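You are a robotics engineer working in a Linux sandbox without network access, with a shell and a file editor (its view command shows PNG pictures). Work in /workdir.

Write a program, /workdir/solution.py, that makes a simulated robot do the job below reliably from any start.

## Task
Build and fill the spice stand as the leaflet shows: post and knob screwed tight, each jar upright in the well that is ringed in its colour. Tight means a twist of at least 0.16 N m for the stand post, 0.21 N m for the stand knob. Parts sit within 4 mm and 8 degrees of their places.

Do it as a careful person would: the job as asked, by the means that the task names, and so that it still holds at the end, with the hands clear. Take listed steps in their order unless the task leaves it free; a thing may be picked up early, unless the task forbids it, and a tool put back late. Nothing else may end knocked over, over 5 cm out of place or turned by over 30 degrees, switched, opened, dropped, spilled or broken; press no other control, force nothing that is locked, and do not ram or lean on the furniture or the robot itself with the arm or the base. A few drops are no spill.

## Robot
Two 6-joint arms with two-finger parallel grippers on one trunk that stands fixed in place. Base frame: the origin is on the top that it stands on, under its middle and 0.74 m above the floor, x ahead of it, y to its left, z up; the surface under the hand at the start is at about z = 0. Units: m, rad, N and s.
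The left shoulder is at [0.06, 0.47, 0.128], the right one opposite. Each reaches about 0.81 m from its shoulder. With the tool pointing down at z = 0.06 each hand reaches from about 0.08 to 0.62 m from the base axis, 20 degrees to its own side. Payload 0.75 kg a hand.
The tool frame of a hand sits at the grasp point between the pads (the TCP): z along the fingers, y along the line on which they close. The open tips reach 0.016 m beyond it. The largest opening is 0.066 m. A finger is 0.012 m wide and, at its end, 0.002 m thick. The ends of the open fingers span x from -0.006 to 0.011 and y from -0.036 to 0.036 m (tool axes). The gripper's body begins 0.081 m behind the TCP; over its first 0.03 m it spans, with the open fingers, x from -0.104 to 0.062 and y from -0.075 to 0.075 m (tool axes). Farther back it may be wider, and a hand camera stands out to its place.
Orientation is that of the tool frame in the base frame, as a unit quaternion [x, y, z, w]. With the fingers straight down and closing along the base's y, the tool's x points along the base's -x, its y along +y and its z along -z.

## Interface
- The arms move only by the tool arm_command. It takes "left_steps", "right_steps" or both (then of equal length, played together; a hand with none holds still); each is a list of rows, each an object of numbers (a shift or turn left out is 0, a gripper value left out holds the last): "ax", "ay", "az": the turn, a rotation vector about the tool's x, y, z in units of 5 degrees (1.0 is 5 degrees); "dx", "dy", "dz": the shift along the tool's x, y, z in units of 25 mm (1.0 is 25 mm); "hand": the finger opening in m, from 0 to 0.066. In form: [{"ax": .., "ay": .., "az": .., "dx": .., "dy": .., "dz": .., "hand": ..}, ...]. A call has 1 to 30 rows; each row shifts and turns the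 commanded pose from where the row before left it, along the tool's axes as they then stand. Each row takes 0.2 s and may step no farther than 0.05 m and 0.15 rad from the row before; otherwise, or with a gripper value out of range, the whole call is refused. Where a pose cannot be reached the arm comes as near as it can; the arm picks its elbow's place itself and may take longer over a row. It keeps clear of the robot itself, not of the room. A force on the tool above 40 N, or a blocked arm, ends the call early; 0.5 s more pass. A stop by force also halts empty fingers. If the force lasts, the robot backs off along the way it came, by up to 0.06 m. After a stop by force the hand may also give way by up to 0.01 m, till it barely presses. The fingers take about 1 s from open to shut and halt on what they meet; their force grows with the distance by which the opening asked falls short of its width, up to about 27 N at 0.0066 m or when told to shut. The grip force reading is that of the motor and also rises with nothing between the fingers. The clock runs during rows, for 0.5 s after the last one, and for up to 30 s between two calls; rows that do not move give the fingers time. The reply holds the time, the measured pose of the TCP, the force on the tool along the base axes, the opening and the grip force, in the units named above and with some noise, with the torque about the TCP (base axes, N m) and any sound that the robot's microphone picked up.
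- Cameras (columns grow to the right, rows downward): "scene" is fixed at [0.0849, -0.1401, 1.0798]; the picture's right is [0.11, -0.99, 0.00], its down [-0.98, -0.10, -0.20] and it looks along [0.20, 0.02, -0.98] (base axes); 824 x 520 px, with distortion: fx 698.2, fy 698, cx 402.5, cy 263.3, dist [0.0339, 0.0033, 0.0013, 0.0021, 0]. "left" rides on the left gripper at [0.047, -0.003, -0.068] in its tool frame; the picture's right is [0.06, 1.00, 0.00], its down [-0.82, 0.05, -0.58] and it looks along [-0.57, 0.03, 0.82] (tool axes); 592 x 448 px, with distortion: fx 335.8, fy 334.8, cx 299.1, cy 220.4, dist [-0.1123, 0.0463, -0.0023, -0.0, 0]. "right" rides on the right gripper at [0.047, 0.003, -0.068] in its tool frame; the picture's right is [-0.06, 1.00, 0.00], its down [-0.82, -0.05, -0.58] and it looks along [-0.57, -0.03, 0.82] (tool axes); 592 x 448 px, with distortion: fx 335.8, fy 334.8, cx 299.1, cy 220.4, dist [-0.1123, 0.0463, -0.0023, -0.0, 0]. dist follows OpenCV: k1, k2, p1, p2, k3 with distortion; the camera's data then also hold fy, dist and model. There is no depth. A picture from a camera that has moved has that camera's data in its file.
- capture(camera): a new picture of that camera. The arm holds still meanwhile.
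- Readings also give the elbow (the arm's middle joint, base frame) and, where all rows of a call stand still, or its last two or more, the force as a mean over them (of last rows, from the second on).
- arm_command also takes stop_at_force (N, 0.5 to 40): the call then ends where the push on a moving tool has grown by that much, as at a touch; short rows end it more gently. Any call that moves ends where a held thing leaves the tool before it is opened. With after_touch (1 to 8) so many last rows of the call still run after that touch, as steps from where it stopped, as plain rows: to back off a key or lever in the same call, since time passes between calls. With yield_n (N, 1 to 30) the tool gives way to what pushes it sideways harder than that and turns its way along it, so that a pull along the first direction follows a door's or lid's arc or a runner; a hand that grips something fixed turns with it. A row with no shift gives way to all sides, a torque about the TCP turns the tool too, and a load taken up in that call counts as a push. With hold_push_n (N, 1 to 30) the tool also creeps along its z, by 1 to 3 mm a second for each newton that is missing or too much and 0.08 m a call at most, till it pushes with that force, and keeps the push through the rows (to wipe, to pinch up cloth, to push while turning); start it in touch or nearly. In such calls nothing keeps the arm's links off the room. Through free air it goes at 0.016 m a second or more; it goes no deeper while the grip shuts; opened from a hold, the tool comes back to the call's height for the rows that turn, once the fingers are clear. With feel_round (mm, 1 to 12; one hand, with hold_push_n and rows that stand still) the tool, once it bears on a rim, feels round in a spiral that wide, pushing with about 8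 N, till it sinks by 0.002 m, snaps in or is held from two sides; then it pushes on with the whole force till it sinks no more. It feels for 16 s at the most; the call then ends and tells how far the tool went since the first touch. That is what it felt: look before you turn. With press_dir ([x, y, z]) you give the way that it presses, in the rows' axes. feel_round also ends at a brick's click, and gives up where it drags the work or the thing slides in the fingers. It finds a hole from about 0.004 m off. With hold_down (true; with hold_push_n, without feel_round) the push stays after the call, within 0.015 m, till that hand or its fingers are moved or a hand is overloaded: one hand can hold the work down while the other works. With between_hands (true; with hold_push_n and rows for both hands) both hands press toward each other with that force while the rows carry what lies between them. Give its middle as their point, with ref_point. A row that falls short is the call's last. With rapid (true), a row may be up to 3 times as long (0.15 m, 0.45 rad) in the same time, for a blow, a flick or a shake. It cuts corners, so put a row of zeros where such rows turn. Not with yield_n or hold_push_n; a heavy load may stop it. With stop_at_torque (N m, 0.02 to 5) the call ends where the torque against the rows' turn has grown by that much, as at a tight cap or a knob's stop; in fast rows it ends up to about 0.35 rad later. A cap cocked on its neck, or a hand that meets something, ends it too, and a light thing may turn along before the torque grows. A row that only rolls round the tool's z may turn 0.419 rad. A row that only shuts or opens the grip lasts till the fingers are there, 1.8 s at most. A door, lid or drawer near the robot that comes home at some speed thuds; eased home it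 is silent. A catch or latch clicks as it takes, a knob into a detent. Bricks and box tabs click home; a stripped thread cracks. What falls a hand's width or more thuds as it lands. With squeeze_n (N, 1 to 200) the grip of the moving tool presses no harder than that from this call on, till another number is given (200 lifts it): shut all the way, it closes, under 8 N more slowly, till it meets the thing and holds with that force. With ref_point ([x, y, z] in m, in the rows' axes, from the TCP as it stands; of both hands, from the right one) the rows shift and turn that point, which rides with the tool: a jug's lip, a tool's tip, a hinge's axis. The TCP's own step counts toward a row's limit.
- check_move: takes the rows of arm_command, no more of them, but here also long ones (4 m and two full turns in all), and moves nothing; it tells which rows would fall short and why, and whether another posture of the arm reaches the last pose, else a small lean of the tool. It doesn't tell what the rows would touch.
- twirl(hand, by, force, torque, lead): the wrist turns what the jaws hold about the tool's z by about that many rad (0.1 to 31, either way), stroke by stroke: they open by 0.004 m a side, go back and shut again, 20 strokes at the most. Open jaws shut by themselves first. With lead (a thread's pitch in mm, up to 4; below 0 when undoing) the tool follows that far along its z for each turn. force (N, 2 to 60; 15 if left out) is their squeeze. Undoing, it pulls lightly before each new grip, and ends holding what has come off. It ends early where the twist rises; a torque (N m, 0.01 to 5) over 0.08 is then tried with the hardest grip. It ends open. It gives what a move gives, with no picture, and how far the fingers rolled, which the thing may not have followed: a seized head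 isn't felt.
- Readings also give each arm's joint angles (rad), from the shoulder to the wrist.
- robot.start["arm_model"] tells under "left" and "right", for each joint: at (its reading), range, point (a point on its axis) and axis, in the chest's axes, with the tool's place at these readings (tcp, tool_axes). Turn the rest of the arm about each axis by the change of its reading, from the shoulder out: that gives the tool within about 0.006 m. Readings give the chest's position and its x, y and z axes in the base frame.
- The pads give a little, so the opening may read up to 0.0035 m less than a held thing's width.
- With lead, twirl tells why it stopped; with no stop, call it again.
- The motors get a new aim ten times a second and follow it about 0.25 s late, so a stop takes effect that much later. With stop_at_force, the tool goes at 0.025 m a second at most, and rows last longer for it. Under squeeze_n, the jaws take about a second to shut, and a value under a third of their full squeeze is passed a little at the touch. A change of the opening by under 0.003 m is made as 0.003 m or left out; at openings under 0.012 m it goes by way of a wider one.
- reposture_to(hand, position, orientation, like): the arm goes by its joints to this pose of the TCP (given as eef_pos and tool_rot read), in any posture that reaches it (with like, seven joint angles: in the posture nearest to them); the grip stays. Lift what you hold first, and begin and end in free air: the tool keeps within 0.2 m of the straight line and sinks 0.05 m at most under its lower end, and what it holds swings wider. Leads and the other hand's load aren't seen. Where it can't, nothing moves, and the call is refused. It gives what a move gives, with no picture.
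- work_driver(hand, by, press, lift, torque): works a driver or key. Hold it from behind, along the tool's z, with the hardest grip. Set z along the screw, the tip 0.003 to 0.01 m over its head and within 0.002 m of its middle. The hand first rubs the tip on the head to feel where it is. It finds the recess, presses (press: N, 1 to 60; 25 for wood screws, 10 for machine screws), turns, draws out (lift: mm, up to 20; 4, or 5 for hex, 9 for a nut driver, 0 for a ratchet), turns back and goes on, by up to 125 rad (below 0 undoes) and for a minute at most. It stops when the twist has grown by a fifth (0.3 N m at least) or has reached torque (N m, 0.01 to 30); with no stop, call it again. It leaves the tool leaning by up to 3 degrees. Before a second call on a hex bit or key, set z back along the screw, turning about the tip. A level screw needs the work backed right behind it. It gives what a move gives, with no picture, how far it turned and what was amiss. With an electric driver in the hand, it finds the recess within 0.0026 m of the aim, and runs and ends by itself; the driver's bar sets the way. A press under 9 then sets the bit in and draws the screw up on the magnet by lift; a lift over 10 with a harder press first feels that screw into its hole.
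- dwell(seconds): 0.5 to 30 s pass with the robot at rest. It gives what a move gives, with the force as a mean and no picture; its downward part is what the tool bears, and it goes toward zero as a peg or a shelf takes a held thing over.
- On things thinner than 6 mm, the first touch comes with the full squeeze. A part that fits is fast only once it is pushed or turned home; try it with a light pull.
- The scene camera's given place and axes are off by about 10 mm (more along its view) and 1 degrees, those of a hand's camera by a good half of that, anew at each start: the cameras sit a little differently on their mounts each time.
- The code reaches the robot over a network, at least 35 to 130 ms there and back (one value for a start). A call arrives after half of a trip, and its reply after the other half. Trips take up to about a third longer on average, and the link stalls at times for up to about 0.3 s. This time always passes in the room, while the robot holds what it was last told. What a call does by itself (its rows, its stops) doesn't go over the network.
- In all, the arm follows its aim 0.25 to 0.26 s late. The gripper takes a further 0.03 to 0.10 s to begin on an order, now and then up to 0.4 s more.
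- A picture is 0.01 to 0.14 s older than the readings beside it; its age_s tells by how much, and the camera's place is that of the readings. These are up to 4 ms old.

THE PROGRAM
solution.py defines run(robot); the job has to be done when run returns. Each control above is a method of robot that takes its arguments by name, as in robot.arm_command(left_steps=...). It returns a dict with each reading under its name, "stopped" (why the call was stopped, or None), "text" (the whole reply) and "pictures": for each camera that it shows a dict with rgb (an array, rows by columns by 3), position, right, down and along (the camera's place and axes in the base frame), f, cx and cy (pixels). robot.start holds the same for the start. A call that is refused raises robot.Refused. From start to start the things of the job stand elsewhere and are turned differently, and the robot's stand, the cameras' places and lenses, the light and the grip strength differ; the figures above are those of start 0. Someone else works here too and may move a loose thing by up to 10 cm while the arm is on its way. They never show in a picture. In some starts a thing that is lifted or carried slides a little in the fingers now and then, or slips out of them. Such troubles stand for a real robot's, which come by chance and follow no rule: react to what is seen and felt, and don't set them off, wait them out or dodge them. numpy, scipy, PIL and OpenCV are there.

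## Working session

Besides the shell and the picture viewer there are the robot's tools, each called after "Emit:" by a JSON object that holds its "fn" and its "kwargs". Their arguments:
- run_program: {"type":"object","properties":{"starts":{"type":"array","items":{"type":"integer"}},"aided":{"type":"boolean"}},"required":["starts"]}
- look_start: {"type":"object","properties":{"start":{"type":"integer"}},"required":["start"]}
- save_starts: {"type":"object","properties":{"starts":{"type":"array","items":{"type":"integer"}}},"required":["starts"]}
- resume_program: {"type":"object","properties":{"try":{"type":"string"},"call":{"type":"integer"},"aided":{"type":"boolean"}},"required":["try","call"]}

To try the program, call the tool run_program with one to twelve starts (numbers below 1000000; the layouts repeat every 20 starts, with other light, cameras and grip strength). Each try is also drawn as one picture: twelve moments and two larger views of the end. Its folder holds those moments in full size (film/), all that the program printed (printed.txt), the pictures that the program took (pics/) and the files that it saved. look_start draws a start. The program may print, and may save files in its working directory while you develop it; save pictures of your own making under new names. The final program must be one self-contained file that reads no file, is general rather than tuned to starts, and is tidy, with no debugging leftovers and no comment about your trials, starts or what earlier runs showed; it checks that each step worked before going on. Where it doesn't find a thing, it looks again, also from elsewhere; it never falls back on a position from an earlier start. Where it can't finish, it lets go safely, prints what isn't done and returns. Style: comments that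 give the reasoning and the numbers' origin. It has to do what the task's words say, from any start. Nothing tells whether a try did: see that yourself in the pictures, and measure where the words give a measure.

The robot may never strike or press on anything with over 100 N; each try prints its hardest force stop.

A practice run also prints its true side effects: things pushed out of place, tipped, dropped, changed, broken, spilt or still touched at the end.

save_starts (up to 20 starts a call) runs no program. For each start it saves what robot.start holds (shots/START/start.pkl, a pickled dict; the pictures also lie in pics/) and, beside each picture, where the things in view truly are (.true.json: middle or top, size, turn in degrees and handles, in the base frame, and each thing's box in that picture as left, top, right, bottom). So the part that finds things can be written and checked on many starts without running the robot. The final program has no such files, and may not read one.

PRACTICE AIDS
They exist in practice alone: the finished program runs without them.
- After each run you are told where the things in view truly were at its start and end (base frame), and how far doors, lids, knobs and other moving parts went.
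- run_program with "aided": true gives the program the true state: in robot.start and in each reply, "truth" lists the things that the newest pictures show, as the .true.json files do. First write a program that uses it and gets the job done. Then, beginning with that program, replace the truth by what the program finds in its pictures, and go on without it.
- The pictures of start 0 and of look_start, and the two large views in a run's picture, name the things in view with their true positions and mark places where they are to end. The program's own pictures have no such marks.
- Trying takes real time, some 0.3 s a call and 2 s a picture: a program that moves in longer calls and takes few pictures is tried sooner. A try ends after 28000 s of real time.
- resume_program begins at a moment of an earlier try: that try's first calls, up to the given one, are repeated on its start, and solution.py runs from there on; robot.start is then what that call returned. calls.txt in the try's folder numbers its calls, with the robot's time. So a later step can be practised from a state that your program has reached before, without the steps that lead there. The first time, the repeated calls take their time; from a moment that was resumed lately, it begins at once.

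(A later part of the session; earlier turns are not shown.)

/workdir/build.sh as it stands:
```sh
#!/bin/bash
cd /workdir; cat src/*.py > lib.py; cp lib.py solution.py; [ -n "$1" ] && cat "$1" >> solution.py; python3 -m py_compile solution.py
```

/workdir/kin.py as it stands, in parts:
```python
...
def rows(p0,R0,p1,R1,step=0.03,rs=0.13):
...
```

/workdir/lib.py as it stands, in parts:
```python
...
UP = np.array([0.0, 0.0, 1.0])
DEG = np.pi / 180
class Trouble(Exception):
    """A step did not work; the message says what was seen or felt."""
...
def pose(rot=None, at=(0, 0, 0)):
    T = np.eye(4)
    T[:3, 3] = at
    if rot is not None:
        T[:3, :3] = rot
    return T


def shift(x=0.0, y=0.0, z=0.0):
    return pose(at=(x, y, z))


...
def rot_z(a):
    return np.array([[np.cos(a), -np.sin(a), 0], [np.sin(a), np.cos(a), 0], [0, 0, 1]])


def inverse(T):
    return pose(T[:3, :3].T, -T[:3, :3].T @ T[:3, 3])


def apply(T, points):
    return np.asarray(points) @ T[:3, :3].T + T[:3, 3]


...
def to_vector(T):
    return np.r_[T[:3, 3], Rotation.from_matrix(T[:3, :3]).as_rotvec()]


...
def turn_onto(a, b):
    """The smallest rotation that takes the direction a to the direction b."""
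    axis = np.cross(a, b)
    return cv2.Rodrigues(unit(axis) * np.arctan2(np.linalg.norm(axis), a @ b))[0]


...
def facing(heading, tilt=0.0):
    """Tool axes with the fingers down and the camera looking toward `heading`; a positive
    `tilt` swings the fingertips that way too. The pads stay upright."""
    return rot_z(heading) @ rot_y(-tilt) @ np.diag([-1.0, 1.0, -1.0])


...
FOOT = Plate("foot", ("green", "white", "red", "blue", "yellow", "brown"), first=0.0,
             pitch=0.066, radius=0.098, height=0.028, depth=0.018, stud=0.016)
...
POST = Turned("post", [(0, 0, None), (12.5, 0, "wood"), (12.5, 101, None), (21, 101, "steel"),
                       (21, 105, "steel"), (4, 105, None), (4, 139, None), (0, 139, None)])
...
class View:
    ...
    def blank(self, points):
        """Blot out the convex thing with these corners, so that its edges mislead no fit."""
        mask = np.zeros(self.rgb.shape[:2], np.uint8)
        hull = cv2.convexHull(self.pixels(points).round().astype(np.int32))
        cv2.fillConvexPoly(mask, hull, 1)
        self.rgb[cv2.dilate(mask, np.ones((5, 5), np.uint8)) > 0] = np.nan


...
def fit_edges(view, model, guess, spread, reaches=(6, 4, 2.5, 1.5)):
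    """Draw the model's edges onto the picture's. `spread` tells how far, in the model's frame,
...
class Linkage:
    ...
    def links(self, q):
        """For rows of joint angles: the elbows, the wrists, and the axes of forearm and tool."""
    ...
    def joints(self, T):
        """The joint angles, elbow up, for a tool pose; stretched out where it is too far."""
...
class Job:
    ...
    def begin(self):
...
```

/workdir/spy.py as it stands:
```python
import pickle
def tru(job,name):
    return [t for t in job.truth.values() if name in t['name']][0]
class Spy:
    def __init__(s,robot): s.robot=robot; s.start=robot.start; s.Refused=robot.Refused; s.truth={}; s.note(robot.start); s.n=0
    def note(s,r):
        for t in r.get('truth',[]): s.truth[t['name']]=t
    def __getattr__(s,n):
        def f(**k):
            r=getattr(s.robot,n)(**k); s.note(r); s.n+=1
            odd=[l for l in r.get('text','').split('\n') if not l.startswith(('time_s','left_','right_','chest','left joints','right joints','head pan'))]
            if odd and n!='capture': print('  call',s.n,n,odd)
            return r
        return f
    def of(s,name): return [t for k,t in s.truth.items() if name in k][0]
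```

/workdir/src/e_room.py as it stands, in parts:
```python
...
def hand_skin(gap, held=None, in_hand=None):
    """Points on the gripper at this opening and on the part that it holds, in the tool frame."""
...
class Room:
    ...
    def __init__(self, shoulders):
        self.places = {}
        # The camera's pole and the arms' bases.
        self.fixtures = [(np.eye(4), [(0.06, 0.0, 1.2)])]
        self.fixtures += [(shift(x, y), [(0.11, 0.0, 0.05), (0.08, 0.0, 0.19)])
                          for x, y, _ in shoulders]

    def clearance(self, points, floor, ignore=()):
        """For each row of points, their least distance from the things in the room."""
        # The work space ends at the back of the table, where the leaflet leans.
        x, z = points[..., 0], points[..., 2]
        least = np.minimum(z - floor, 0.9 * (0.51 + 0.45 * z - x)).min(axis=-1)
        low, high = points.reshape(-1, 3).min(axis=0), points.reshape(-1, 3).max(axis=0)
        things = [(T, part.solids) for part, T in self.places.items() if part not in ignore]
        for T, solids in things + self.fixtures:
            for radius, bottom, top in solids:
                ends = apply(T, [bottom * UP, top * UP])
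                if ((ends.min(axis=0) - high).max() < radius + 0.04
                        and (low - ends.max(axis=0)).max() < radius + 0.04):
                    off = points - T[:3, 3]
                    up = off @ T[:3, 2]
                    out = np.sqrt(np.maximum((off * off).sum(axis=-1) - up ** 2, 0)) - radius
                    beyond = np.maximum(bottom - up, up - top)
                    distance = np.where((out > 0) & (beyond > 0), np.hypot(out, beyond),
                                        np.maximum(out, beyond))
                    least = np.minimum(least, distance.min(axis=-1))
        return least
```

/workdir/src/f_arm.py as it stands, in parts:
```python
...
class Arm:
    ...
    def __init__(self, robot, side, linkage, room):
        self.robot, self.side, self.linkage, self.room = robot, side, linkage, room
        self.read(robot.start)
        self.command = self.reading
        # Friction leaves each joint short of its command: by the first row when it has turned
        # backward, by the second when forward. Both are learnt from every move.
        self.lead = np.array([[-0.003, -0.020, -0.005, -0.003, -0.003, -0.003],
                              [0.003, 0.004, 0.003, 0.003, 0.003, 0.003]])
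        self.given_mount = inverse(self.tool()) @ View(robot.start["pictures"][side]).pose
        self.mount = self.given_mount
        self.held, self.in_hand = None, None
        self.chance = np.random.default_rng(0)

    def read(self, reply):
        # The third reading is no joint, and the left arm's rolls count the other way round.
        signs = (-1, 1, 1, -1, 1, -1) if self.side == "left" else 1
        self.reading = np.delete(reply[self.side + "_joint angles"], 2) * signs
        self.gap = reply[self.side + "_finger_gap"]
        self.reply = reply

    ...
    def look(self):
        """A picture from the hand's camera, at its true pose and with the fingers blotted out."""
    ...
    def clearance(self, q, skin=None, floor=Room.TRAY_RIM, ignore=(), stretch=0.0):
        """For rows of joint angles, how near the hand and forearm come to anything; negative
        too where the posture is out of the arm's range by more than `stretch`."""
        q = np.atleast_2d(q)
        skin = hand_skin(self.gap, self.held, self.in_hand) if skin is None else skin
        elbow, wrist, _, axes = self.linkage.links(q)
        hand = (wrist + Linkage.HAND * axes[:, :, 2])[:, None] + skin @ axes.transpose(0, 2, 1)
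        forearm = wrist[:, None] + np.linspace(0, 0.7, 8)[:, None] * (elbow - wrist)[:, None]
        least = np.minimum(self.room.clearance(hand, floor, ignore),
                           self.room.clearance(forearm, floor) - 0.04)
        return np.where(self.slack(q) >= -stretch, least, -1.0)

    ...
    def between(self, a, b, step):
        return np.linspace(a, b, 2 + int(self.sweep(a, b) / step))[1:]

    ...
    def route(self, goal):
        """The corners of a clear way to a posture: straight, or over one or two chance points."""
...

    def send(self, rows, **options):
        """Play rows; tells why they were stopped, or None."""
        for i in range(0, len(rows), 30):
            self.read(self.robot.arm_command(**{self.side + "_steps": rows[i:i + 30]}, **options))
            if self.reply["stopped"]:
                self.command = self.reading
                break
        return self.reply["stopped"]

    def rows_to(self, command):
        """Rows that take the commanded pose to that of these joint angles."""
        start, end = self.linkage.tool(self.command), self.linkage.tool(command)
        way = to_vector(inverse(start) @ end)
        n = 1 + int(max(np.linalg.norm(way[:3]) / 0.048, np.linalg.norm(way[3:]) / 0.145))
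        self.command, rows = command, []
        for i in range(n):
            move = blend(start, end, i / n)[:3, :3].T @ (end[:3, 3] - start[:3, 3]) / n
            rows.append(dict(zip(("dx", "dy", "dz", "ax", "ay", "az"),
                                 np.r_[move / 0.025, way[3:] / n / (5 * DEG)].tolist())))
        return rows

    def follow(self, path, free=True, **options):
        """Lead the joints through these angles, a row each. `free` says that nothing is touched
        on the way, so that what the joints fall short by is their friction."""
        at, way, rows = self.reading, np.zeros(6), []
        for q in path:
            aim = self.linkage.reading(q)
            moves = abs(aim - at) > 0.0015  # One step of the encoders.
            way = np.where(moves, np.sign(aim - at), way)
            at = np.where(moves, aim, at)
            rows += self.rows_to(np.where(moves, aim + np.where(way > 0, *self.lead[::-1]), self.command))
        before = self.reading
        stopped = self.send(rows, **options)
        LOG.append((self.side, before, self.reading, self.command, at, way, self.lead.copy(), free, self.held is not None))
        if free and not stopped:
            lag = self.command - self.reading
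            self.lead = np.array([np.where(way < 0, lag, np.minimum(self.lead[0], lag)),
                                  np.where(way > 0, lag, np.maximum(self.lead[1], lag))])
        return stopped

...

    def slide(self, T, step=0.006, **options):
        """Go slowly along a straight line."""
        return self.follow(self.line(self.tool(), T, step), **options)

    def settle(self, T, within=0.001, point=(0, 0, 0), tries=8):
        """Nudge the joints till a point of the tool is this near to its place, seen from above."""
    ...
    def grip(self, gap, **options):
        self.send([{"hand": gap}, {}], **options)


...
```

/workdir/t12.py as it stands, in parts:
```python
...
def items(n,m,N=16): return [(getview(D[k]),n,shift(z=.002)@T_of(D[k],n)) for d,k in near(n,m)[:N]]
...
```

```bash
cd /workdir && python3 - <<'EOF'
p='src/f_arm.py'; s=open(p).read()
a=s.index('        self.command = self.reading\n        # Friction'); b=s.index('        self.given_mount = inverse')
s=s[:a]+'''        # Rows are steps from the commanded pose, so the program keeps track of it.
        self.command, self.command_known = self.reading, False
        self.learnt_lead = np.zeros((2, 6))
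'''+s[b:]
a=s.index('    def send(self'); b=s.index('    def rows_to')
s=s[:a]+'''    def send(self, rows, **options):
        """Play rows; tells why they were stopped, or None."""
        for i in range(0, len(rows), 30):
            self.read(self.robot.arm_command(**{self.side + "_steps": rows[i:i + 30]}, **options))
            if self.reply["stopped"] or "out of reach" in self.reply["text"]:
                self.lose_command()
                return self.reply["stopped"] or "out of reach"
        return None

    def lose_command(self):
        """The robot has changed the commanded pose by itself, to near the measured one."""
        self.command, self.command_known = self.reading, False

    def fix_command(self):
        """Command the present pose outright. Only in free air."""
        T = self.linkage.tool(self.command)
        self.read(self.robot.reposture_to(
            hand=self.side, position=T[:3, 3].tolist(), like=self.reply[self.side + "_joint angles"],
            orientation=Rotation.from_matrix(T[:3, :3]).as_quat().tolist()))
        self.command_known = True

    def lead(self, q):
        """How far friction leaves each joint short of its command when it has turned backward
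        (first row) or forward. Measured by moving to and fro; the shoulder's grows with the
        arm's reach. What is left over scatters by 0.003 rad."""
        wrist = self.linkage.links(q[None])[1][0] - self.linkage.shoulder
        reach = np.hypot(wrist[0], wrist[1])
        return self.learnt_lead + [[-0.003, 0.001 - 0.097 * reach, -0.015, -0.003, -0.005, -0.003],
                                   [0.003, 0.010 - 0.030 * reach, 0.003, 0.003, 0.005, 0.003]]

'''+s[b:]
a=s.index('            rows += self.rows_to(np.where'); b=s.index('    def slide(self')
s=s[:a]+'''            back, forward = self.lead(aim)
            rows += self.rows_to(np.where(moves, aim + np.where(way > 0, forward, back), self.command))
        stopped = self.send(rows, **options)
        if free and not stopped:
            self.learnt_lead += np.clip(at - self.reading, -0.01, 0.01) * [way < 0, way > 0]
        return stopped

    def travel(self, T):
        """Go to a pose by a clear way."""
        for corner in self.route(self.linkage.joints(T)):
            self.learnt_lead *= 0.3
            stopped = self.follow(self.between(self.q(), corner, 0.035))
            if stopped:
                raise Trouble(f"the {self.side} arm was stopped on its way: {stopped}")
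            if not self.command_known and self.clearance(self.q())[0] > 0.025:
                self.fix_command()

'''+s[b:]
open(p,'w').write(s)
p='src/e_room.py'; s=open(p).read()
s=s.replace('''        # The camera's pole and the arms' bases.
        self.fixtures = [(np.eye(4), [(0.06, 0.0, 1.2)])]''','''        # The camera's pole, with the room that the robot keeps round it, and the arms' bases.
        self.fixtures = [(np.eye(4), [(0.085, 0.0, 1.2)])]''')
s=s.replace('''        # The work space ends at the back of the table, where the leaflet leans.
        x, z = points[..., 0], points[..., 2]
        least = np.minimum(z - floor, 0.9 * (0.51 + 0.45 * z - x)).min(axis=-1)''','''        # The work space begins at the trunk and ends at the back, where the leaflet leans.
        x, z = points[..., 0], points[..., 2]
        least = np.min([z - floor, x - 0.05, 0.9 * (0.51 + 0.45 * z - x)], axis=(0, -1))''')
open(p,'w').write(s)
p='src/f_arm.py'; s=open(p).read()
s=s.replace("np.linspace(0, 0.7, 8)[:, None]","np.linspace(0, 0.3, 4)[:, None]")
s=s.replace("self.room.clearance(forearm, floor) - 0.04)","self.room.clearance(forearm, floor) - 0.03)")
open(p,'w').write(s)
EOF
cat spy.py > x3.py && cat >> x3.py <<'EOF'
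def grip_pose(height,tilt,pad):
    R=facing(0,tilt); return inverse(pose(R,height*UP-R@pad))
def spins(arm,part,T,in_hand,gap,rise,ignore,n=24):
    out=[]; skin=hand_skin(gap)
    for a in np.arange(n)*2*np.pi/n:
        tool=T@pose(rot_z(a))@inverse(in_hand)
        q=np.array([arm.linkage.joints(shift(z=z)@tool) for z in np.linspace(0,rise,5)])
        c=arm.clearance(q,skin,0.004,ignore).min()
        if c>0.003: out.append((min(c,0.02)-0.004*abs(q[0,5]),tool,c))
    return sorted(out,key=lambda o:-o[0])
def upright(T): return shift(*T[:3,3])
def see(job,arm,part,spread=(.006,.006,.003,.006,.006,1e-6),reach=(14,8,4,2,1.5)):
    v=arm.look(); f=fit_edges(v,part,job.places[part],spread,reach)
    print('  see',part.name,f.hits,round(f.share,2),(to_vector(inverse(job.places[part])@f.pose)*1000).round(1))
    job.places[part]=f.pose; return v
def inhand(arm,v=None,spread=(.004,.004,.004,.05,.05,1e-6)):
    v=v or arm.look(); part=arm.held
    mid=shift(z=apply(inverse(arm.in_hand),[0,0,0])[2])
    f=fit_edges(v,part,v.tool@arm.in_hand,spread,(14,8,4,2,1.5)); new=inverse(v.tool)@f.pose
    print('  inhand',f.hits,round(f.share,2),(to_vector(inverse(arm.in_hand)@new)*1000).round(1),'origin in tool',(new[:3,3]*1000).round(1),'axis',new[:3,2].round(3)); arm.in_hand=new; return v
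def state(arm,tag,robot,name=None):
    r=arm.reply; T=arm.tool()@(arm.in_hand if arm.held else np.eye(4))
    print(tag,'t',r['time_s'],'at',(T[:3,3]*1000).round(1),'F',r[arm.side+'_contact_force'],'M',r[arm.side+'_ft_torque'],'gap',arm.gap,r[arm.side+'_grasp_force'],r['stopped'])
    if name:
        robot.capture(camera=arm.side); print('     truth',{k:v for k,v in robot.of(name).items() if k in('centre','yaw','tilt')},{k:v for k,v in robot.of('foot').items() if k in('centre','yaw')})
def pick(job,arm,part,g,gap,rise=0.05,**sq):
    _,T,c=spins(arm,part,upright(job.places[part]),g,gap,rise,[part])[0]; R=pose(T[:3,:3]@g[:3,:3])
    arm.grip(gap); arm.travel(shift(z=rise)@T); see(job,arm,part)
    for z in (0.03,0.0):
        T=shift(*job.places[part][:3,3])@R@inverse(g); arm.slide(shift(z=z)@T); arm.settle(shift(z=z)@T); see(job,arm,part,reach=(8,4,2,1.5))
    T=shift(*job.places[part][:3,3])@R@inverse(g); arm.settle(T)
    arm.grip(0.0,**sq); arm.held,arm.in_hand=part,inverse(arm.tool())@job.places.pop(part); state(arm,'gripped',None)
    arm.slide(shift(z=0.03)@arm.tool(),free=False); inhand(arm)
def hover(job,arm,plate,at,z,n=3):
    part=arm.held
    _,T,c=spins(arm,part,shift(*apply(job.places[plate],at)),arm.in_hand,arm.gap+0.01,0.04,[plate])[0]
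    arm.travel(shift(z=0.025)@T)
    for h in [z]*n+[None]:
        v=inhand(arm); v.blank(apply(v.tool@arm.in_hand,part.skin))
        f=fit_edges(v,plate,job.places[plate],[.004]*3+[.008]*3,(12,6,3,1.5)); print('  plate',f.hits,round(f.share,2),(to_vector(inverse(job.places[plate])@f.pose)*1000).round(1)); job.places[plate]=f.pose
        now=v.tool@arm.in_hand; goal=pose(turn_onto(now[:3,2],f.pose[:3,2])@now[:3,:3],apply(f.pose,at))
        print('  off',((now[:3,3]-goal[:3,3])*1000).round(1),round(np.arccos(now[:3,2]@f.pose[:3,2])/DEG,1))
        T=goal@inverse(arm.in_hand)
        if h is None: return T
        arm.slide(shift(z=h)@T); arm.settle(shift(z=h)@T,0.0007,arm.in_hand[:3,3])
def twirl(arm,robot,name,**k):
    arm.read(robot.twirl(hand=arm.side,**k)); arm.lose_command(); print('   ',{a:b for a,b in arm.reply.items() if not a.startswith(('left','right','chest','text','truth','head'))}); state(arm,'twirl',robot,name)
EOF
cp x3.py prim.py; cat >> x3.py <<'EOF'
def run(robot):
    np.set_printoptions(precision=4, suppress=True, linewidth=200)
    robot=Spy(robot); job=Job(robot); job.begin(); arm=job.arms[1]
    pick(job,arm,POST,grip_pose(0.103,0,np.array([0,0,0.0])),0.066)
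    T=hover(job,arm,FOOT,np.array([0,0,0.016]),0.005)
    state(arm,'hover',robot,'post')
    for z in (0.002,-0.001,-0.004,-0.007,-0.010,-0.013):
        arm.slide(shift(z=z)@T,free=False); state(arm,f'down {z}',robot,'post')
    pickle.dump(job.places[FOOT],open('foot.pkl','wb'))
    twirl(arm,robot,'post',by=3.0,force=20,lead=1.25,torque=0.2)
    twirl(arm,robot,'post',by=6.0,force=20,lead=1.25,torque=0.2)
    twirl(arm,robot,'post',by=31,force=20,lead=1.25,torque=0.2)
    twirl(arm,robot,'post',by=31,force=20,lead=1.25,torque=0.2)
    arm.held=None; arm.grip(0.066); arm.slide(shift(z=0.05)@arm.tool()); state(arm,'end',robot,'post')
EOF
./build.sh x3.py
```

```text
(no output)
```

Emit:
{"fn": "run_program", "kwargs": {"starts": [0], "aided": true}}

```text
start 0: the program ran to its end; ended at 376 s after 111 calls; force stops 0; side effects: none; picture: runs/010_start0/film.png
truly, at the start (base frame, m): spice stand foot middle [0.332, -0.112, 0.022], turned -86.0 degrees; spice tier middle [0.34, -0.457, 0.014], turned -69.0 degrees; green oregano jar middle [0.322, 0.128, 0.042], turned -6.0 degrees; white sea salt jar middle [0.247, 0.2, 0.042], turned 1.0 degrees; red paprika jar middle [0.397, 0.056, 0.042], turned 8.0 degrees; blue thyme jar middle [0.322, 0.272, 0.042], turned 15.0 degrees; yellow mustard jar middle [0.397, 0.2, 0.042], turned -6.0 degrees; brown cumin jar middle [0.247, 0.056, 0.042], turned 1.0 degrees; orange cayenne jar middle [0.247, 0.272, 0.042], turned 8.0 degrees; purple sage jar middle [0.322, 0.056, 0.042], turned 15.0 degrees; black allspice jar middle [0.247, 0.128, 0.042], turned -6.0 degrees; teal parsley jar middle [0.397, 0.272, 0.042], turned 1.0 degrees; pink ginger jar middle [0.322, 0.2, 0.042],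 turned 8.0 degrees; stand post middle [0.404, -0.321, 0.074], turned -94.0 degrees; stand knob middle [0.294, -0.314, 0.023], turned -94.0 degrees; pale blue jar tray middle [0.322, 0.164, 0.006], turned -90.0 degrees
truly, at the end (base frame, m): spice stand foot middle [0.332, -0.114, 0.022], turned -88.0 degrees; spice tier middle [0.34, -0.457, 0.014], turned -69.0 degrees; green oregano jar middle [0.322, 0.128, 0.042], turned -6.0 degrees; white sea salt jar middle [0.247, 0.2, 0.042], turned 1.0 degrees; red paprika jar middle [0.397, 0.056, 0.042], turned 8.0 degrees; blue thyme jar middle [0.322, 0.272, 0.042], turned 15.0 degrees; yellow mustard jar middle [0.397, 0.2, 0.042], turned -6.0 degrees; brown cumin jar middle [0.247, 0.056, 0.042], turned 1.0 degrees; orange cayenne jar middle [0.247, 0.272, 0.042], turned 8.0 degrees; purple sage jar middle [0.322, 0.056, 0.042], turned 15.0 degrees; black allspice jar middle [0.247, 0.128, 0.042], turned -6.0 degrees; teal parsley jar middle [0.397, 0.272, 0.042], turned 1.0 degrees; pink ginger jar middle [0.322, 0.2, 0.042], turned 8.0 degrees; stand post middle [0.332, -0.114, 0.098], turned -65.0 degrees; stand knob middle [0.294, -0.314, 0.023], turned -94.0 degrees; spice leaflet middle [0.604, -0.095, 0.133], turned -86.0 degrees
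5] F [5.9, 8.4, 0.1] M [-0.13, 0.07, -0.01] gap 0.0374 27.1 None
     truth {'centre': [0.332, -0.113, 0.108], 'yaw': -64.0, 'tilt': 1} {'centre': [0.332, -0.112, 0.022], 'yaw': -86.0}
down -0.01 t 136.3 at [ 320.9 -106.8   33.7] F [1.8, 3.0, 9.8] M [-0.13, 0.16, -0.03] gap 0.0374 27.0 None
     truth {'centre': [0.332, -0.112, 0.103], 'yaw': -64.0, 'tilt': 0} {'centre': [0.332, -0.112, 0.022], 'yaw': -86.0}
down -0.013 t 137.2 at [ 320.5 -107.4   33.1] F [2.8, 6.7, 15.1] M [-0.23, 0.22, -0.04] gap 0.0374 27.4 None
     truth {'centre': [0.332, -0.112, 0.103], 'yaw': -64.0, 'tilt': 0} {'centre': [0.332, -0.112, 0.022], 'yaw': -86.0}
  call 101 twirl ['fingers rolled: 3.002', 'strokes: 4']
    {'stopped': None, 'time_s': 195.2, 'fingers rolled': 3.002, 'strokes': 4, 'pictures': {}}
twirl t 195.2 at [ 324.7 -102.8   27.6] F [-1.7, -1.8, -0.9] M [0.09, 0.01, 0.01] gap 0.066 0.0 None
     truth {'centre': [0.332, -0.112, 0.102], 'yaw': 122.0, 'tilt': 0} {'centre': [0.332, -0.112, 0.022], 'yaw': -86.0}
  call 103 twirl ['fingers rolled: 5.952', 'strokes: 6']
    {'stopped': None, 'time_s': 255.9, 'fingers rolled': 5.952, 'strokes': 6, 'pictures': {}}
twirl t 255.9 at [ 327.4 -106.8   29.3] F [-3.4, -4.5, -2.5] M [0.12, -0.1, 0.0] gap 0.066 0.0 None
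     truth {'centre': [0.332, -0.112, 0.101], 'yaw': 145.0, 'tilt': 0} {'centre': [0.332, -0.112, 0.022], 'yaw': -86.0}
  call 105 twirl ['fingers rolled: 7.208', 'strokes: 7']
    {'stopped': None, 'time_s': 321.1, 'fingers rolled': 7.208, 'strokes': 7, 'pictures': {}}
twirl t 321.1 at [ 326.3 -107.6   28. ] F [0.7, -0.1, 0.2] M [0.01, 0.03, 0.0] gap 0.0574 0.1 None
     truth {'centre': [0.333, -0.114, 0.1], 'yaw': 96.0, 'tilt': 0} {'centre': [0.333, -0.114, 0.022], 'yaw': -88.0}
  call 107 twirl ['fingers rolled: 8.43', 'strokes: 5', 'stopped: the twist at the wrist rose to the torque asked for']
    {'stopped': 'the twist at the wrist rose to the torque asked for', 'time_s': 372.6, 'fingers rolled': 8.43, 'strokes': 5, 'pictures': {}}
twirl t 372.6 at [ 315.7 -109.    25.8] F [1.8, 3.5, 2.1] M [-0.14, 0.09, 0.0] gap 0.0576 0.0 the twist at the wrist rose to the torque asked for
     truth {'centre': [0.332, -0.114, 0.098], 'yaw': -65.0, 'tilt': 0} {'centre': [0.332, -0.114, 0.022], 'yaw': -88.0}
end t 376.3 at [ 321.5 -110.3  191.6] F [-0.8, -1.5, -3.7] M [0.16, -0.04, 0.03] gap 0.0656 0.0 None
     truth {'centre': [0.332, -0.114, 0.098], 'yaw': -65.0, 'tilt': 0} {'centre': [0.332, -0.114, 0.022], 'yaw': -88.0}
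```

```bash
cd /workdir && grep -v " jar " runs/010_start0/printed.txt | cut -c1-330 | head -30
```

```text
right 108 93 [223, 258, 256, 277, 288, 234, 229, 288, 260] [0.8 0.5 0.4 0.2 0.5 0.4 0.7 0.5 0.8] [-0.1  0.2  0.1  2.1  2.1 -1.3] [ 0.3211 -0.1077  0.028  -0.      0.     -1.4999]
left 17 97 [189, 279, 284, 243, 177, 214, 287, 288, 273] [0.2 0.4 0.5 0.9 0.7 0.9 0.6 1.  1.1] [-0.8 -0.1 -0.  -0.1 -1.7 -1.2] [ 0.3305 -0.115   0.028   0.      0.     -1.5201]
post [ 0.406 -0.322  0.004] 0.89
knob [ 0.296 -0.318  0.004] 0.94
  see post 14 0.11 [-3.1  2.9 -0.8 -0.1 -0.1  0. ]
  see post 11 0.08 [-0.   0.1 -0.6 -0.   0.1 -0. ]
  see post 12 0.08 [-0.8  1.4 -1.6  0.1  0.   0. ]
gripped t 109.2 at [ 402.3 -317.8    0.9] F [-2.0, -1.1, 2.3] M [-0.16, 0.15, -0.01] gap 0.0374 27.0 None
  inhand 41 0.33 [-7.4  1.3  1.1 37.2 40.  -0. ] origin in tool [  6.2   5.  103.1] axis [-0.013 -0.049 -0.999]
  inhand 82 0.68 [ -1.4   0.    2.3   9.8 -11.8  -0. ] origin in tool [  7.4   5.6 100.7] axis [ 0.002 -0.052 -0.999]
  plate 130 1.0 [-7.6 -9.3  0.4  0.4  1.  20. ]
  off [  9.  -10.   26.8] 0.6
  inhand 93 0.78 [-0.1 -0.1  0.  -1.2  0.6 -0. ] origin in tool [  7.6   5.5 100.7] axis [ 0.001 -0.051 -0.999]
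  plate 131 0.98 [-0.1 -0.   0.1  1.4  1.   1.1]
  off [0.7 0.5 5.8] 0.1
  inhand 92 0.77 [-0.1  0.   0.   0.5  0.6 -0. ] origin in tool [  7.6   5.6 100.7] axis [ 0.    -0.052 -0.999]
  plate 132 0.99 [-0.2 -0.   0.   0.5  1.8  0.2]
  off [0.4 0.1 5.6] 0.3
  inhand 93 0.78 [ 0.  -0.1 -0.  -0.5 -0.3 -0. ] origin in tool [  7.6   5.5 100.7] axis [ 0.    -0.051 -0.999]
  plate 131 0.99 [ 0.3  0.1 -0.2  0.2  0.9  0.2]
  off [-0.2  0.2  5.3] 0.1
hover t 131.5 at [ 320.4 -107.3   50.2] F [-4.4, -6.7, -2.8] M [-0.18, 0.13, -0.03] gap 0.0374 26.8 None
     truth {'centre': [0.332, -0.112, 0.119], 'yaw': -64.0, 'tilt': 1} {'centre': [0.332, -0.112, 0.022], 'yaw': -86.0}
down 0.002 t 132.6 at [ 321.1 -108.9   44.5] F [1.6, 2.0, 2.5] M [-0.1, 0.13, -0.03] gap 0.0374 27.4 None
     truth {'centre': [0.332, -0.113, 0.113], 'yaw': -64.0, 'tilt': 1} {'centre': [0.332, -0.112, 0.022], 'yaw': -86.0}
down -0.001 t 133.5 at [ 320.7 -108.4   43. ] F [0.2, 0.8, 2.0] M [-0.18, 0.06, -0.01] gap 0.0374 27.1 None
     truth {'centre': [0.332, -0.113, 0.112], 'yaw': -64.0, 'tilt': 1} {'centre': [0.332, -0.112, 0.022], 'yaw': -86.0}
down -0.004 t 134.5 at [ 320.9 -108.1   39.5] F [1.1, 1.3, 3.0] M [-0.17, 0.16, -0.07] gap 0.0374 26.7 None
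     truth {'centre': [0.332, -0.112, 0.109], 'yaw': -64.0, 'tilt': 1} {'centre': [0.332, -0.112, 0.022], 'yaw': -86.0}
down -0.007 t 135.4 at [ 321.2 -108.4   38.5] F [5.9, 8.4, 0.1] M [-0.13, 0.07, -0.01] gap 0.0374 27.1 None
```

```bash
cd /workdir && ls && cat build.sh && wc -l src/*.py && cat src/a_base.py src/b_parts.py
```

```text
__pycache__
build.sh
dbg.py
exp.py
geo.py
kin.py
lib.py
m1.py
mont.py
pics
prim.py
runs
shots
solution.py
spy.py
src
start0
t1.py
t10.py
t11.py
t12.py
t13.py
t2.py
t3.py
t4.py
t5.py
t6.py
t7.py
t8.py
t9.py
tmp
v0.py
x1.py
x2.py
x3.py
#!/bin/bash
cd /workdir; cat src/*.py > lib.py; cp lib.py solution.py; [ -n "$1" ] && cat "$1" >> solution.py; python3 -m py_compile solution.py
  114 src/a_base.py
  178 src/b_parts.py
  265 src/c_vision.py
   81 src/d_linkage.py
   59 src/e_room.py
  207 src/f_arm.py
   88 src/g_job.py
  992 total
"""Build and fill the spice stand.

The leaflet's order: post onto the foot, six jars into the foot, tier onto the post, knob onto
the post, five jars into the tier.

The arms' readings are millimetres and degrees off, so the program first calibrates each hand:
its camera against its fingers, and its joints against the coloured rings of the foot. Every part
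is then found by fitting its outline to a hand camera's picture: before it is gripped, while it
is held, and after it is let go.

Lengths are in m and angles in rad. A pose is a 4 x 4 matrix. The parts' sizes and colours were
measured in the hand cameras' pictures, the gripper's in the robot's description and in pictures.
"""
import copy
import itertools

import cv2
import numpy as np
from scipy.optimize import least_squares
from scipy.spatial.transform import Rotation

UP = np.array([0.0, 0.0, 1.0])
DEG = np.pi / 180


class Trouble(Exception):
    """A step did not work; the message says what was seen or felt."""


# ---------------------------------------------------------------------------------------------
# Poses

def pose(rot=None, at=(0, 0, 0)):
    T = np.eye(4)
    T[:3, 3] = at
    if rot is not None:
        T[:3, :3] = rot
    return T


def shift(x=0.0, y=0.0, z=0.0):
    return pose(at=(x, y, z))


def rot_y(a):
    return np.array([[np.cos(a), 0, np.sin(a)], [0, 1, 0], [-np.sin(a), 0, np.cos(a)]])


def rot_z(a):
    return np.array([[np.cos(a), -np.sin(a), 0], [np.sin(a), np.cos(a), 0], [0, 0, 1]])


def inverse(T):
    return pose(T[:3, :3].T, -T[:3, :3].T @ T[:3, 3])


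def apply(T, points):
    return np.asarray(points) @ T[:3, :3].T + T[:3, 3]


def from_vector(x):
    """The pose of a shift x[:3] and a rotation vector x[3:]."""
    return pose(cv2.Rodrigues(np.array(x[3:], float))[0], x[:3])


def to_vector(T):
    return np.r_[T[:3, 3], Rotation.from_matrix(T[:3, :3]).as_rotvec()]


def blend(A, B, share):
    """The pose that lies this share of the way from A to B."""
    turn = to_vector(inverse(A) @ B)[3:] * share
    return pose(A[:3, :3] @ cv2.Rodrigues(turn)[0], A[:3, 3] + share * (B[:3, 3] - A[:3, 3]))


def unit(v):
    return v / (np.linalg.norm(v, axis=-1, keepdims=True) + 1e-12)


def wrap(a):
    return (a + np.pi) % (2 * np.pi) - np.pi


def bearing(v):
    return np.arctan2(v[1], v[0])


def lean(T):
    """The angle between a pose's z axis and the vertical."""
    return np.arccos(np.clip(T[2, 2], -1, 1))


def apart(A, B):
    """The distance between two poses, seen from above."""
    return np.linalg.norm(A[:2, 3] - B[:2, 3])


def turn_onto(a, b):
    """The smallest rotation that takes the direction a to the direction b."""
    axis = np.cross(a, b)
    return cv2.Rodrigues(unit(axis) * np.arctan2(np.linalg.norm(axis), a @ b))[0]


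def circle(n):
    a = np.linspace(0, 2 * np.pi, n, endpoint=False)
    return np.c_[np.cos(a), np.sin(a), np.zeros(n)]


def facing(heading, tilt=0.0):
    """Tool axes with the fingers down and the camera looking toward `heading`; a positive
    `tilt` swings the fingertips that way too. The pads stay upright."""
    return rot_z(heading) @ rot_y(-tilt) @ np.diag([-1.0, 1.0, -1.0])


# ---------------------------------------------------------------------------------------------
# What the parts look like

# Mean RGB of each surface in the hand cameras' pictures.
PAINTS = {
    "green": (50, 98, 47), "white": (175, 168, 155), "red": (135, 36, 30),
    "blue": (38, 65, 125), "yellow": (185, 148, 42), "brown": (88, 60, 42),
    "pink": (175, 102, 118), "orange": (180, 85, 30), "purple": (88, 52, 118),
    "black": (40, 39, 38), "teal": (38, 105, 102), "wood": (126, 94, 54),
    "steel": (108, 106, 102), "finger": (30, 29, 28),
}


def tint(rgb):
    """Colour without brightness. The 6 grey levels added keep dark, grainy pixels neutral."""
    rgb = np.asarray(rgb, np.float32) + 6
    return rgb / rgb.sum(-1, keepdims=True)


def likeness(rgb, paint):
    """0 to 1: how well pixels match a paint. Colour casts move the tint by up to 0.03 and thin
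    or glossy faces as much again; light and shade change the brightness by a factor of two."""
    paint = np.asarray(paint, np.float32)
    off_tint = ((tint(rgb) - tint(paint)) ** 2).sum(-1) / 0.065 ** 2
    off_light = np.log((rgb.sum(-1) + 30) / (paint.sum(-1) + 30)) ** 2 / 0.5 ** 2
    return np.nan_to_num(np.exp(-0.5 * (off_tint + off_light)))


def skin_of(solids):
    """Points about 10 mm apart on the rims and sides of cylinders (radius, bottom, top)."""
    return np.vstack([r * circle(max(int(r / 0.0016), 4)) + z * UP for r, low, high in solids
                      for z in np.linspace(low, high, 2 + int((high - low) / 0.015))])


# Each model below tells, for an eye at a given place in its frame, the edges that show: points
# on them, their directions, the direction into the painted side, and that side's paint. A part's
# `solids` are the cylinders that enclose it.

class Plate:
    """A round plate with ringed wells. Its frame is in the middle of its top face, turned as in
    the leaflet's view from above."""
    RING_IN, RING_OUT = 0.0232, 0.0284
    behind = PAINTS["wood"]

    def __init__(self, name, colours, first, pitch, radius, height, depth, stud=0.0):
        self.name, self.colours = name, colours
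        self.radius, self.height, self.depth, self.stud = radius, height, depth, stud
        self.solids = [(radius, -height, 0.0), (0.004, 0.0, stud)]
        self.skin = skin_of(self.solids)
        self.wells = dict(zip(colours, pitch * circle(len(colours)) @ rot_z(first).T))

    def edges(self, eye):
        out = np.tile(circle(48), (len(self.colours), 1))
        middles = np.repeat(list(self.wells.values()), 48, axis=0)
        paints = np.repeat([PAINTS[c] for c in self.colours], 48, axis=0)
        return middles + self.RING_OUT * out, np.cross(UP, out), -out, paints


class Turned:
    """A part that is round about its z axis, with its frame in the middle of its underside.
    `outline` runs from the bottom up as (radius, height, paint of the face that follows), in mm;
    glass and faces of no fixed look have no paint."""
    behind = None

    def __init__(self, name, outline):
        self.name = name
        self.corners = np.array([(r, z) for r, z, _ in outline]) / 1000
        self.paints = [paint for _, _, paint in outline]
        self.radius, self.height = self.corners.max(axis=0)
        self.solids = []
        for (r0, z0), (r1, z1) in zip(self.corners, self.corners[1:]):
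            if z1 > z0 and self.solids and abs(self.solids[-1][0] - r0) < 0.001:
                self.solids[-1][2] = z1
            elif z1 > z0:
                self.solids.append([max(r0, r1), z0, z1])
        self.skin = skin_of(self.solids)

    def radius_at(self, z):
        r, h = self.corners.T
        return np.interp(z, h + 1e-7 * np.arange(len(h)), r, left=0, right=0)

    def hides(self, points, eye):
        """Whether the part stands between these points and the eye."""
        steps = np.arange(0.001, 0.12, 0.002)[:, None]
        way = points[:, None] + steps * unit(eye - points)[:, None]
        inside = np.hypot(way[..., 0], way[..., 1]) < self.radius_at(way[..., 2]) - 0.0003
        return inside.any(axis=1)

    def faces(self, eye, n):
        """For each face: points round its two ends, and which of them look toward the eye."""
        out = circle(n) @ rot_z(bearing(eye)).T
        for (r0, z0), (r1, z1), paint in zip(self.corners, self.corners[1:], self.paints):
            low, high = r0 * out + z0 * UP, r1 * out + z1 * UP
            front = (((z1 - z0) * out + (r0 - r1) * UP) * (eye - low)).sum(axis=1) > 0
            yield low, high, front, paint

    def edges(self, eye, n=48):
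        found = []
        faces = list(self.faces(eye, n))
        for face, next_face in zip(faces, faces[1:]):
            rim = face[1]
            for (low, high, front, paint), other, sign in ((face, next_face, -1),
                                                           (next_face, face, 1)):
                # A rim shows where the next face is turned away or has another paint.
                shows = front & (~other[2] | (other[3] != paint))
                if paint and shows.any():
                    found.append((rim[shows], unit(np.cross(UP, rim))[shows],
                                  sign * unit(high - low)[shows], paint))
        far = np.hypot(eye[0], eye[1])
        for (r0, z0), (r1, z1), paint in zip(self.corners, self.corners[1:], self.paints):
            if paint and r0 == r1 and far > 1.05 * r0:
                z = np.arange(z0 + 0.0015, z1 - 0.001, 0.12 / n)[:, None]
                for sign in (1, -1):
                    out = rot_z(bearing(eye) + sign * np.arccos(r0 / far))[:, 0]
                    found.append((r0 * out + z * UP, 0 * z + UP, 0 * z - out, paint))
        points, along, inward = (np.vstack([f[i] for f in found]) for i in range(3))
        paints = np.vstack([np.tile(PAINTS[f[3]], (len(f[0]), 1)) for f in found])
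        seen = ~self.hides(points, eye)
        return points[seen], along[seen], inward[seen], paints[seen]

    def patches(self, eye):
        """Points in the middle of the painted faces that show, and their paints."""
        found = [(low[front] + share * (high - low)[front], paint)
                 for low, high, front, paint in self.faces(eye, 10) for share in (0.25, 0.75)
                 if paint and np.linalg.norm(high[0] - low[0]) > 0.009]
        points = np.vstack([f[0] for f in found])
        paints = np.vstack([np.tile(PAINTS[f[1]], (len(f[0]), 1)) for f in found])
        seen = ~self.hides(points, eye)
        return points[seen], paints[seen]


class Fingers:
    """The two fingers at a given opening, in the tool frame. Each is a wedge that widens and
    thickens from its tip back; its inner face slopes away from the middle."""
    TIP = 0.0146
    behind = None

    def __init__(self, gap):
        self.gap = gap

    def section(self, back, side):
        """One finger's corners this far back from its tip: inner far, inner near, outer near,
        outer far (near is the camera's side)."""
        far, near = -0.0011 - 0.361 * back, 0.0088 + 0.202 * back
        inner = self.gap / 2 - 0.0001 + 0.102 * back
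        outer = self.gap / 2 + min(0.0018 + 0.441 * back, 0.030)
        return np.array([(x, side * y, self.TIP - back) for x, y in
                         ((far, inner), (near, inner), (near, outer), (far, outer))])

    def wedge(self, side):
        return np.vstack([self.section(back, side) for back in np.arange(0, 0.07, 0.006)])

    def edges(self, eye):
        found = []
        for side in (1, -1):
            tip, back = self.section(0, side), self.section(0.045, side)
            for a, b, inward, n in ((tip[0], back[0], (0, side, 0), 20),
                                    (tip[0], tip[1], (0, side, 0), 10),
                                    (tip[2], back[2], (-1, 0, 0), 20)):
                share = np.linspace(0.1, 0.9, n)[:, None]
                found.append((a + share * (b - a), 0 * share + unit(b - a), 0 * share + inward))
        points, along, inward = (np.vstack([f[i] for f in found]) for i in range(3))
        return points, along, inward, np.tile(PAINTS["finger"], (len(points), 1))


FOOT = Plate("foot", ("green", "white", "red", "blue", "yellow", "brown"), first=0.0,
             pitch=0.066, radius=0.098, height=0.028, depth=0.018, stud=0.016)
TIER = Plate("tier", ("pink", "orange", "purple", "black", "teal"), first=18 * DEG,
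             pitch=0.057, radius=0.088, height=0.020, depth=0.014)
POST = Turned("post", [(0, 0, None), (12.5, 0, "wood"), (12.5, 101, None), (21, 101, "steel"),
                       (21, 105, "steel"), (4, 105, None), (4, 139, None), (0, 139, None)])
KNOB = Turned("knob", [(0, 0, "black"), (11, 0, "black"), (11, 21, "black"), (16, 21, "black"),
                       (16, 34, "black"), (13, 37, "black"), (0, 37, None)])
JARS = {c: Turned(c + " jar", [(0, 0, None), (20, 0, None), (20, 19.6, c), (20, 53.2, None),
                               (19.8, 60.3, c), (19.8, 75.5, c), (18.8, 76.5, c), (0, 76.5, None)])
        for c in FOOT.colours + TIER.colours}
```

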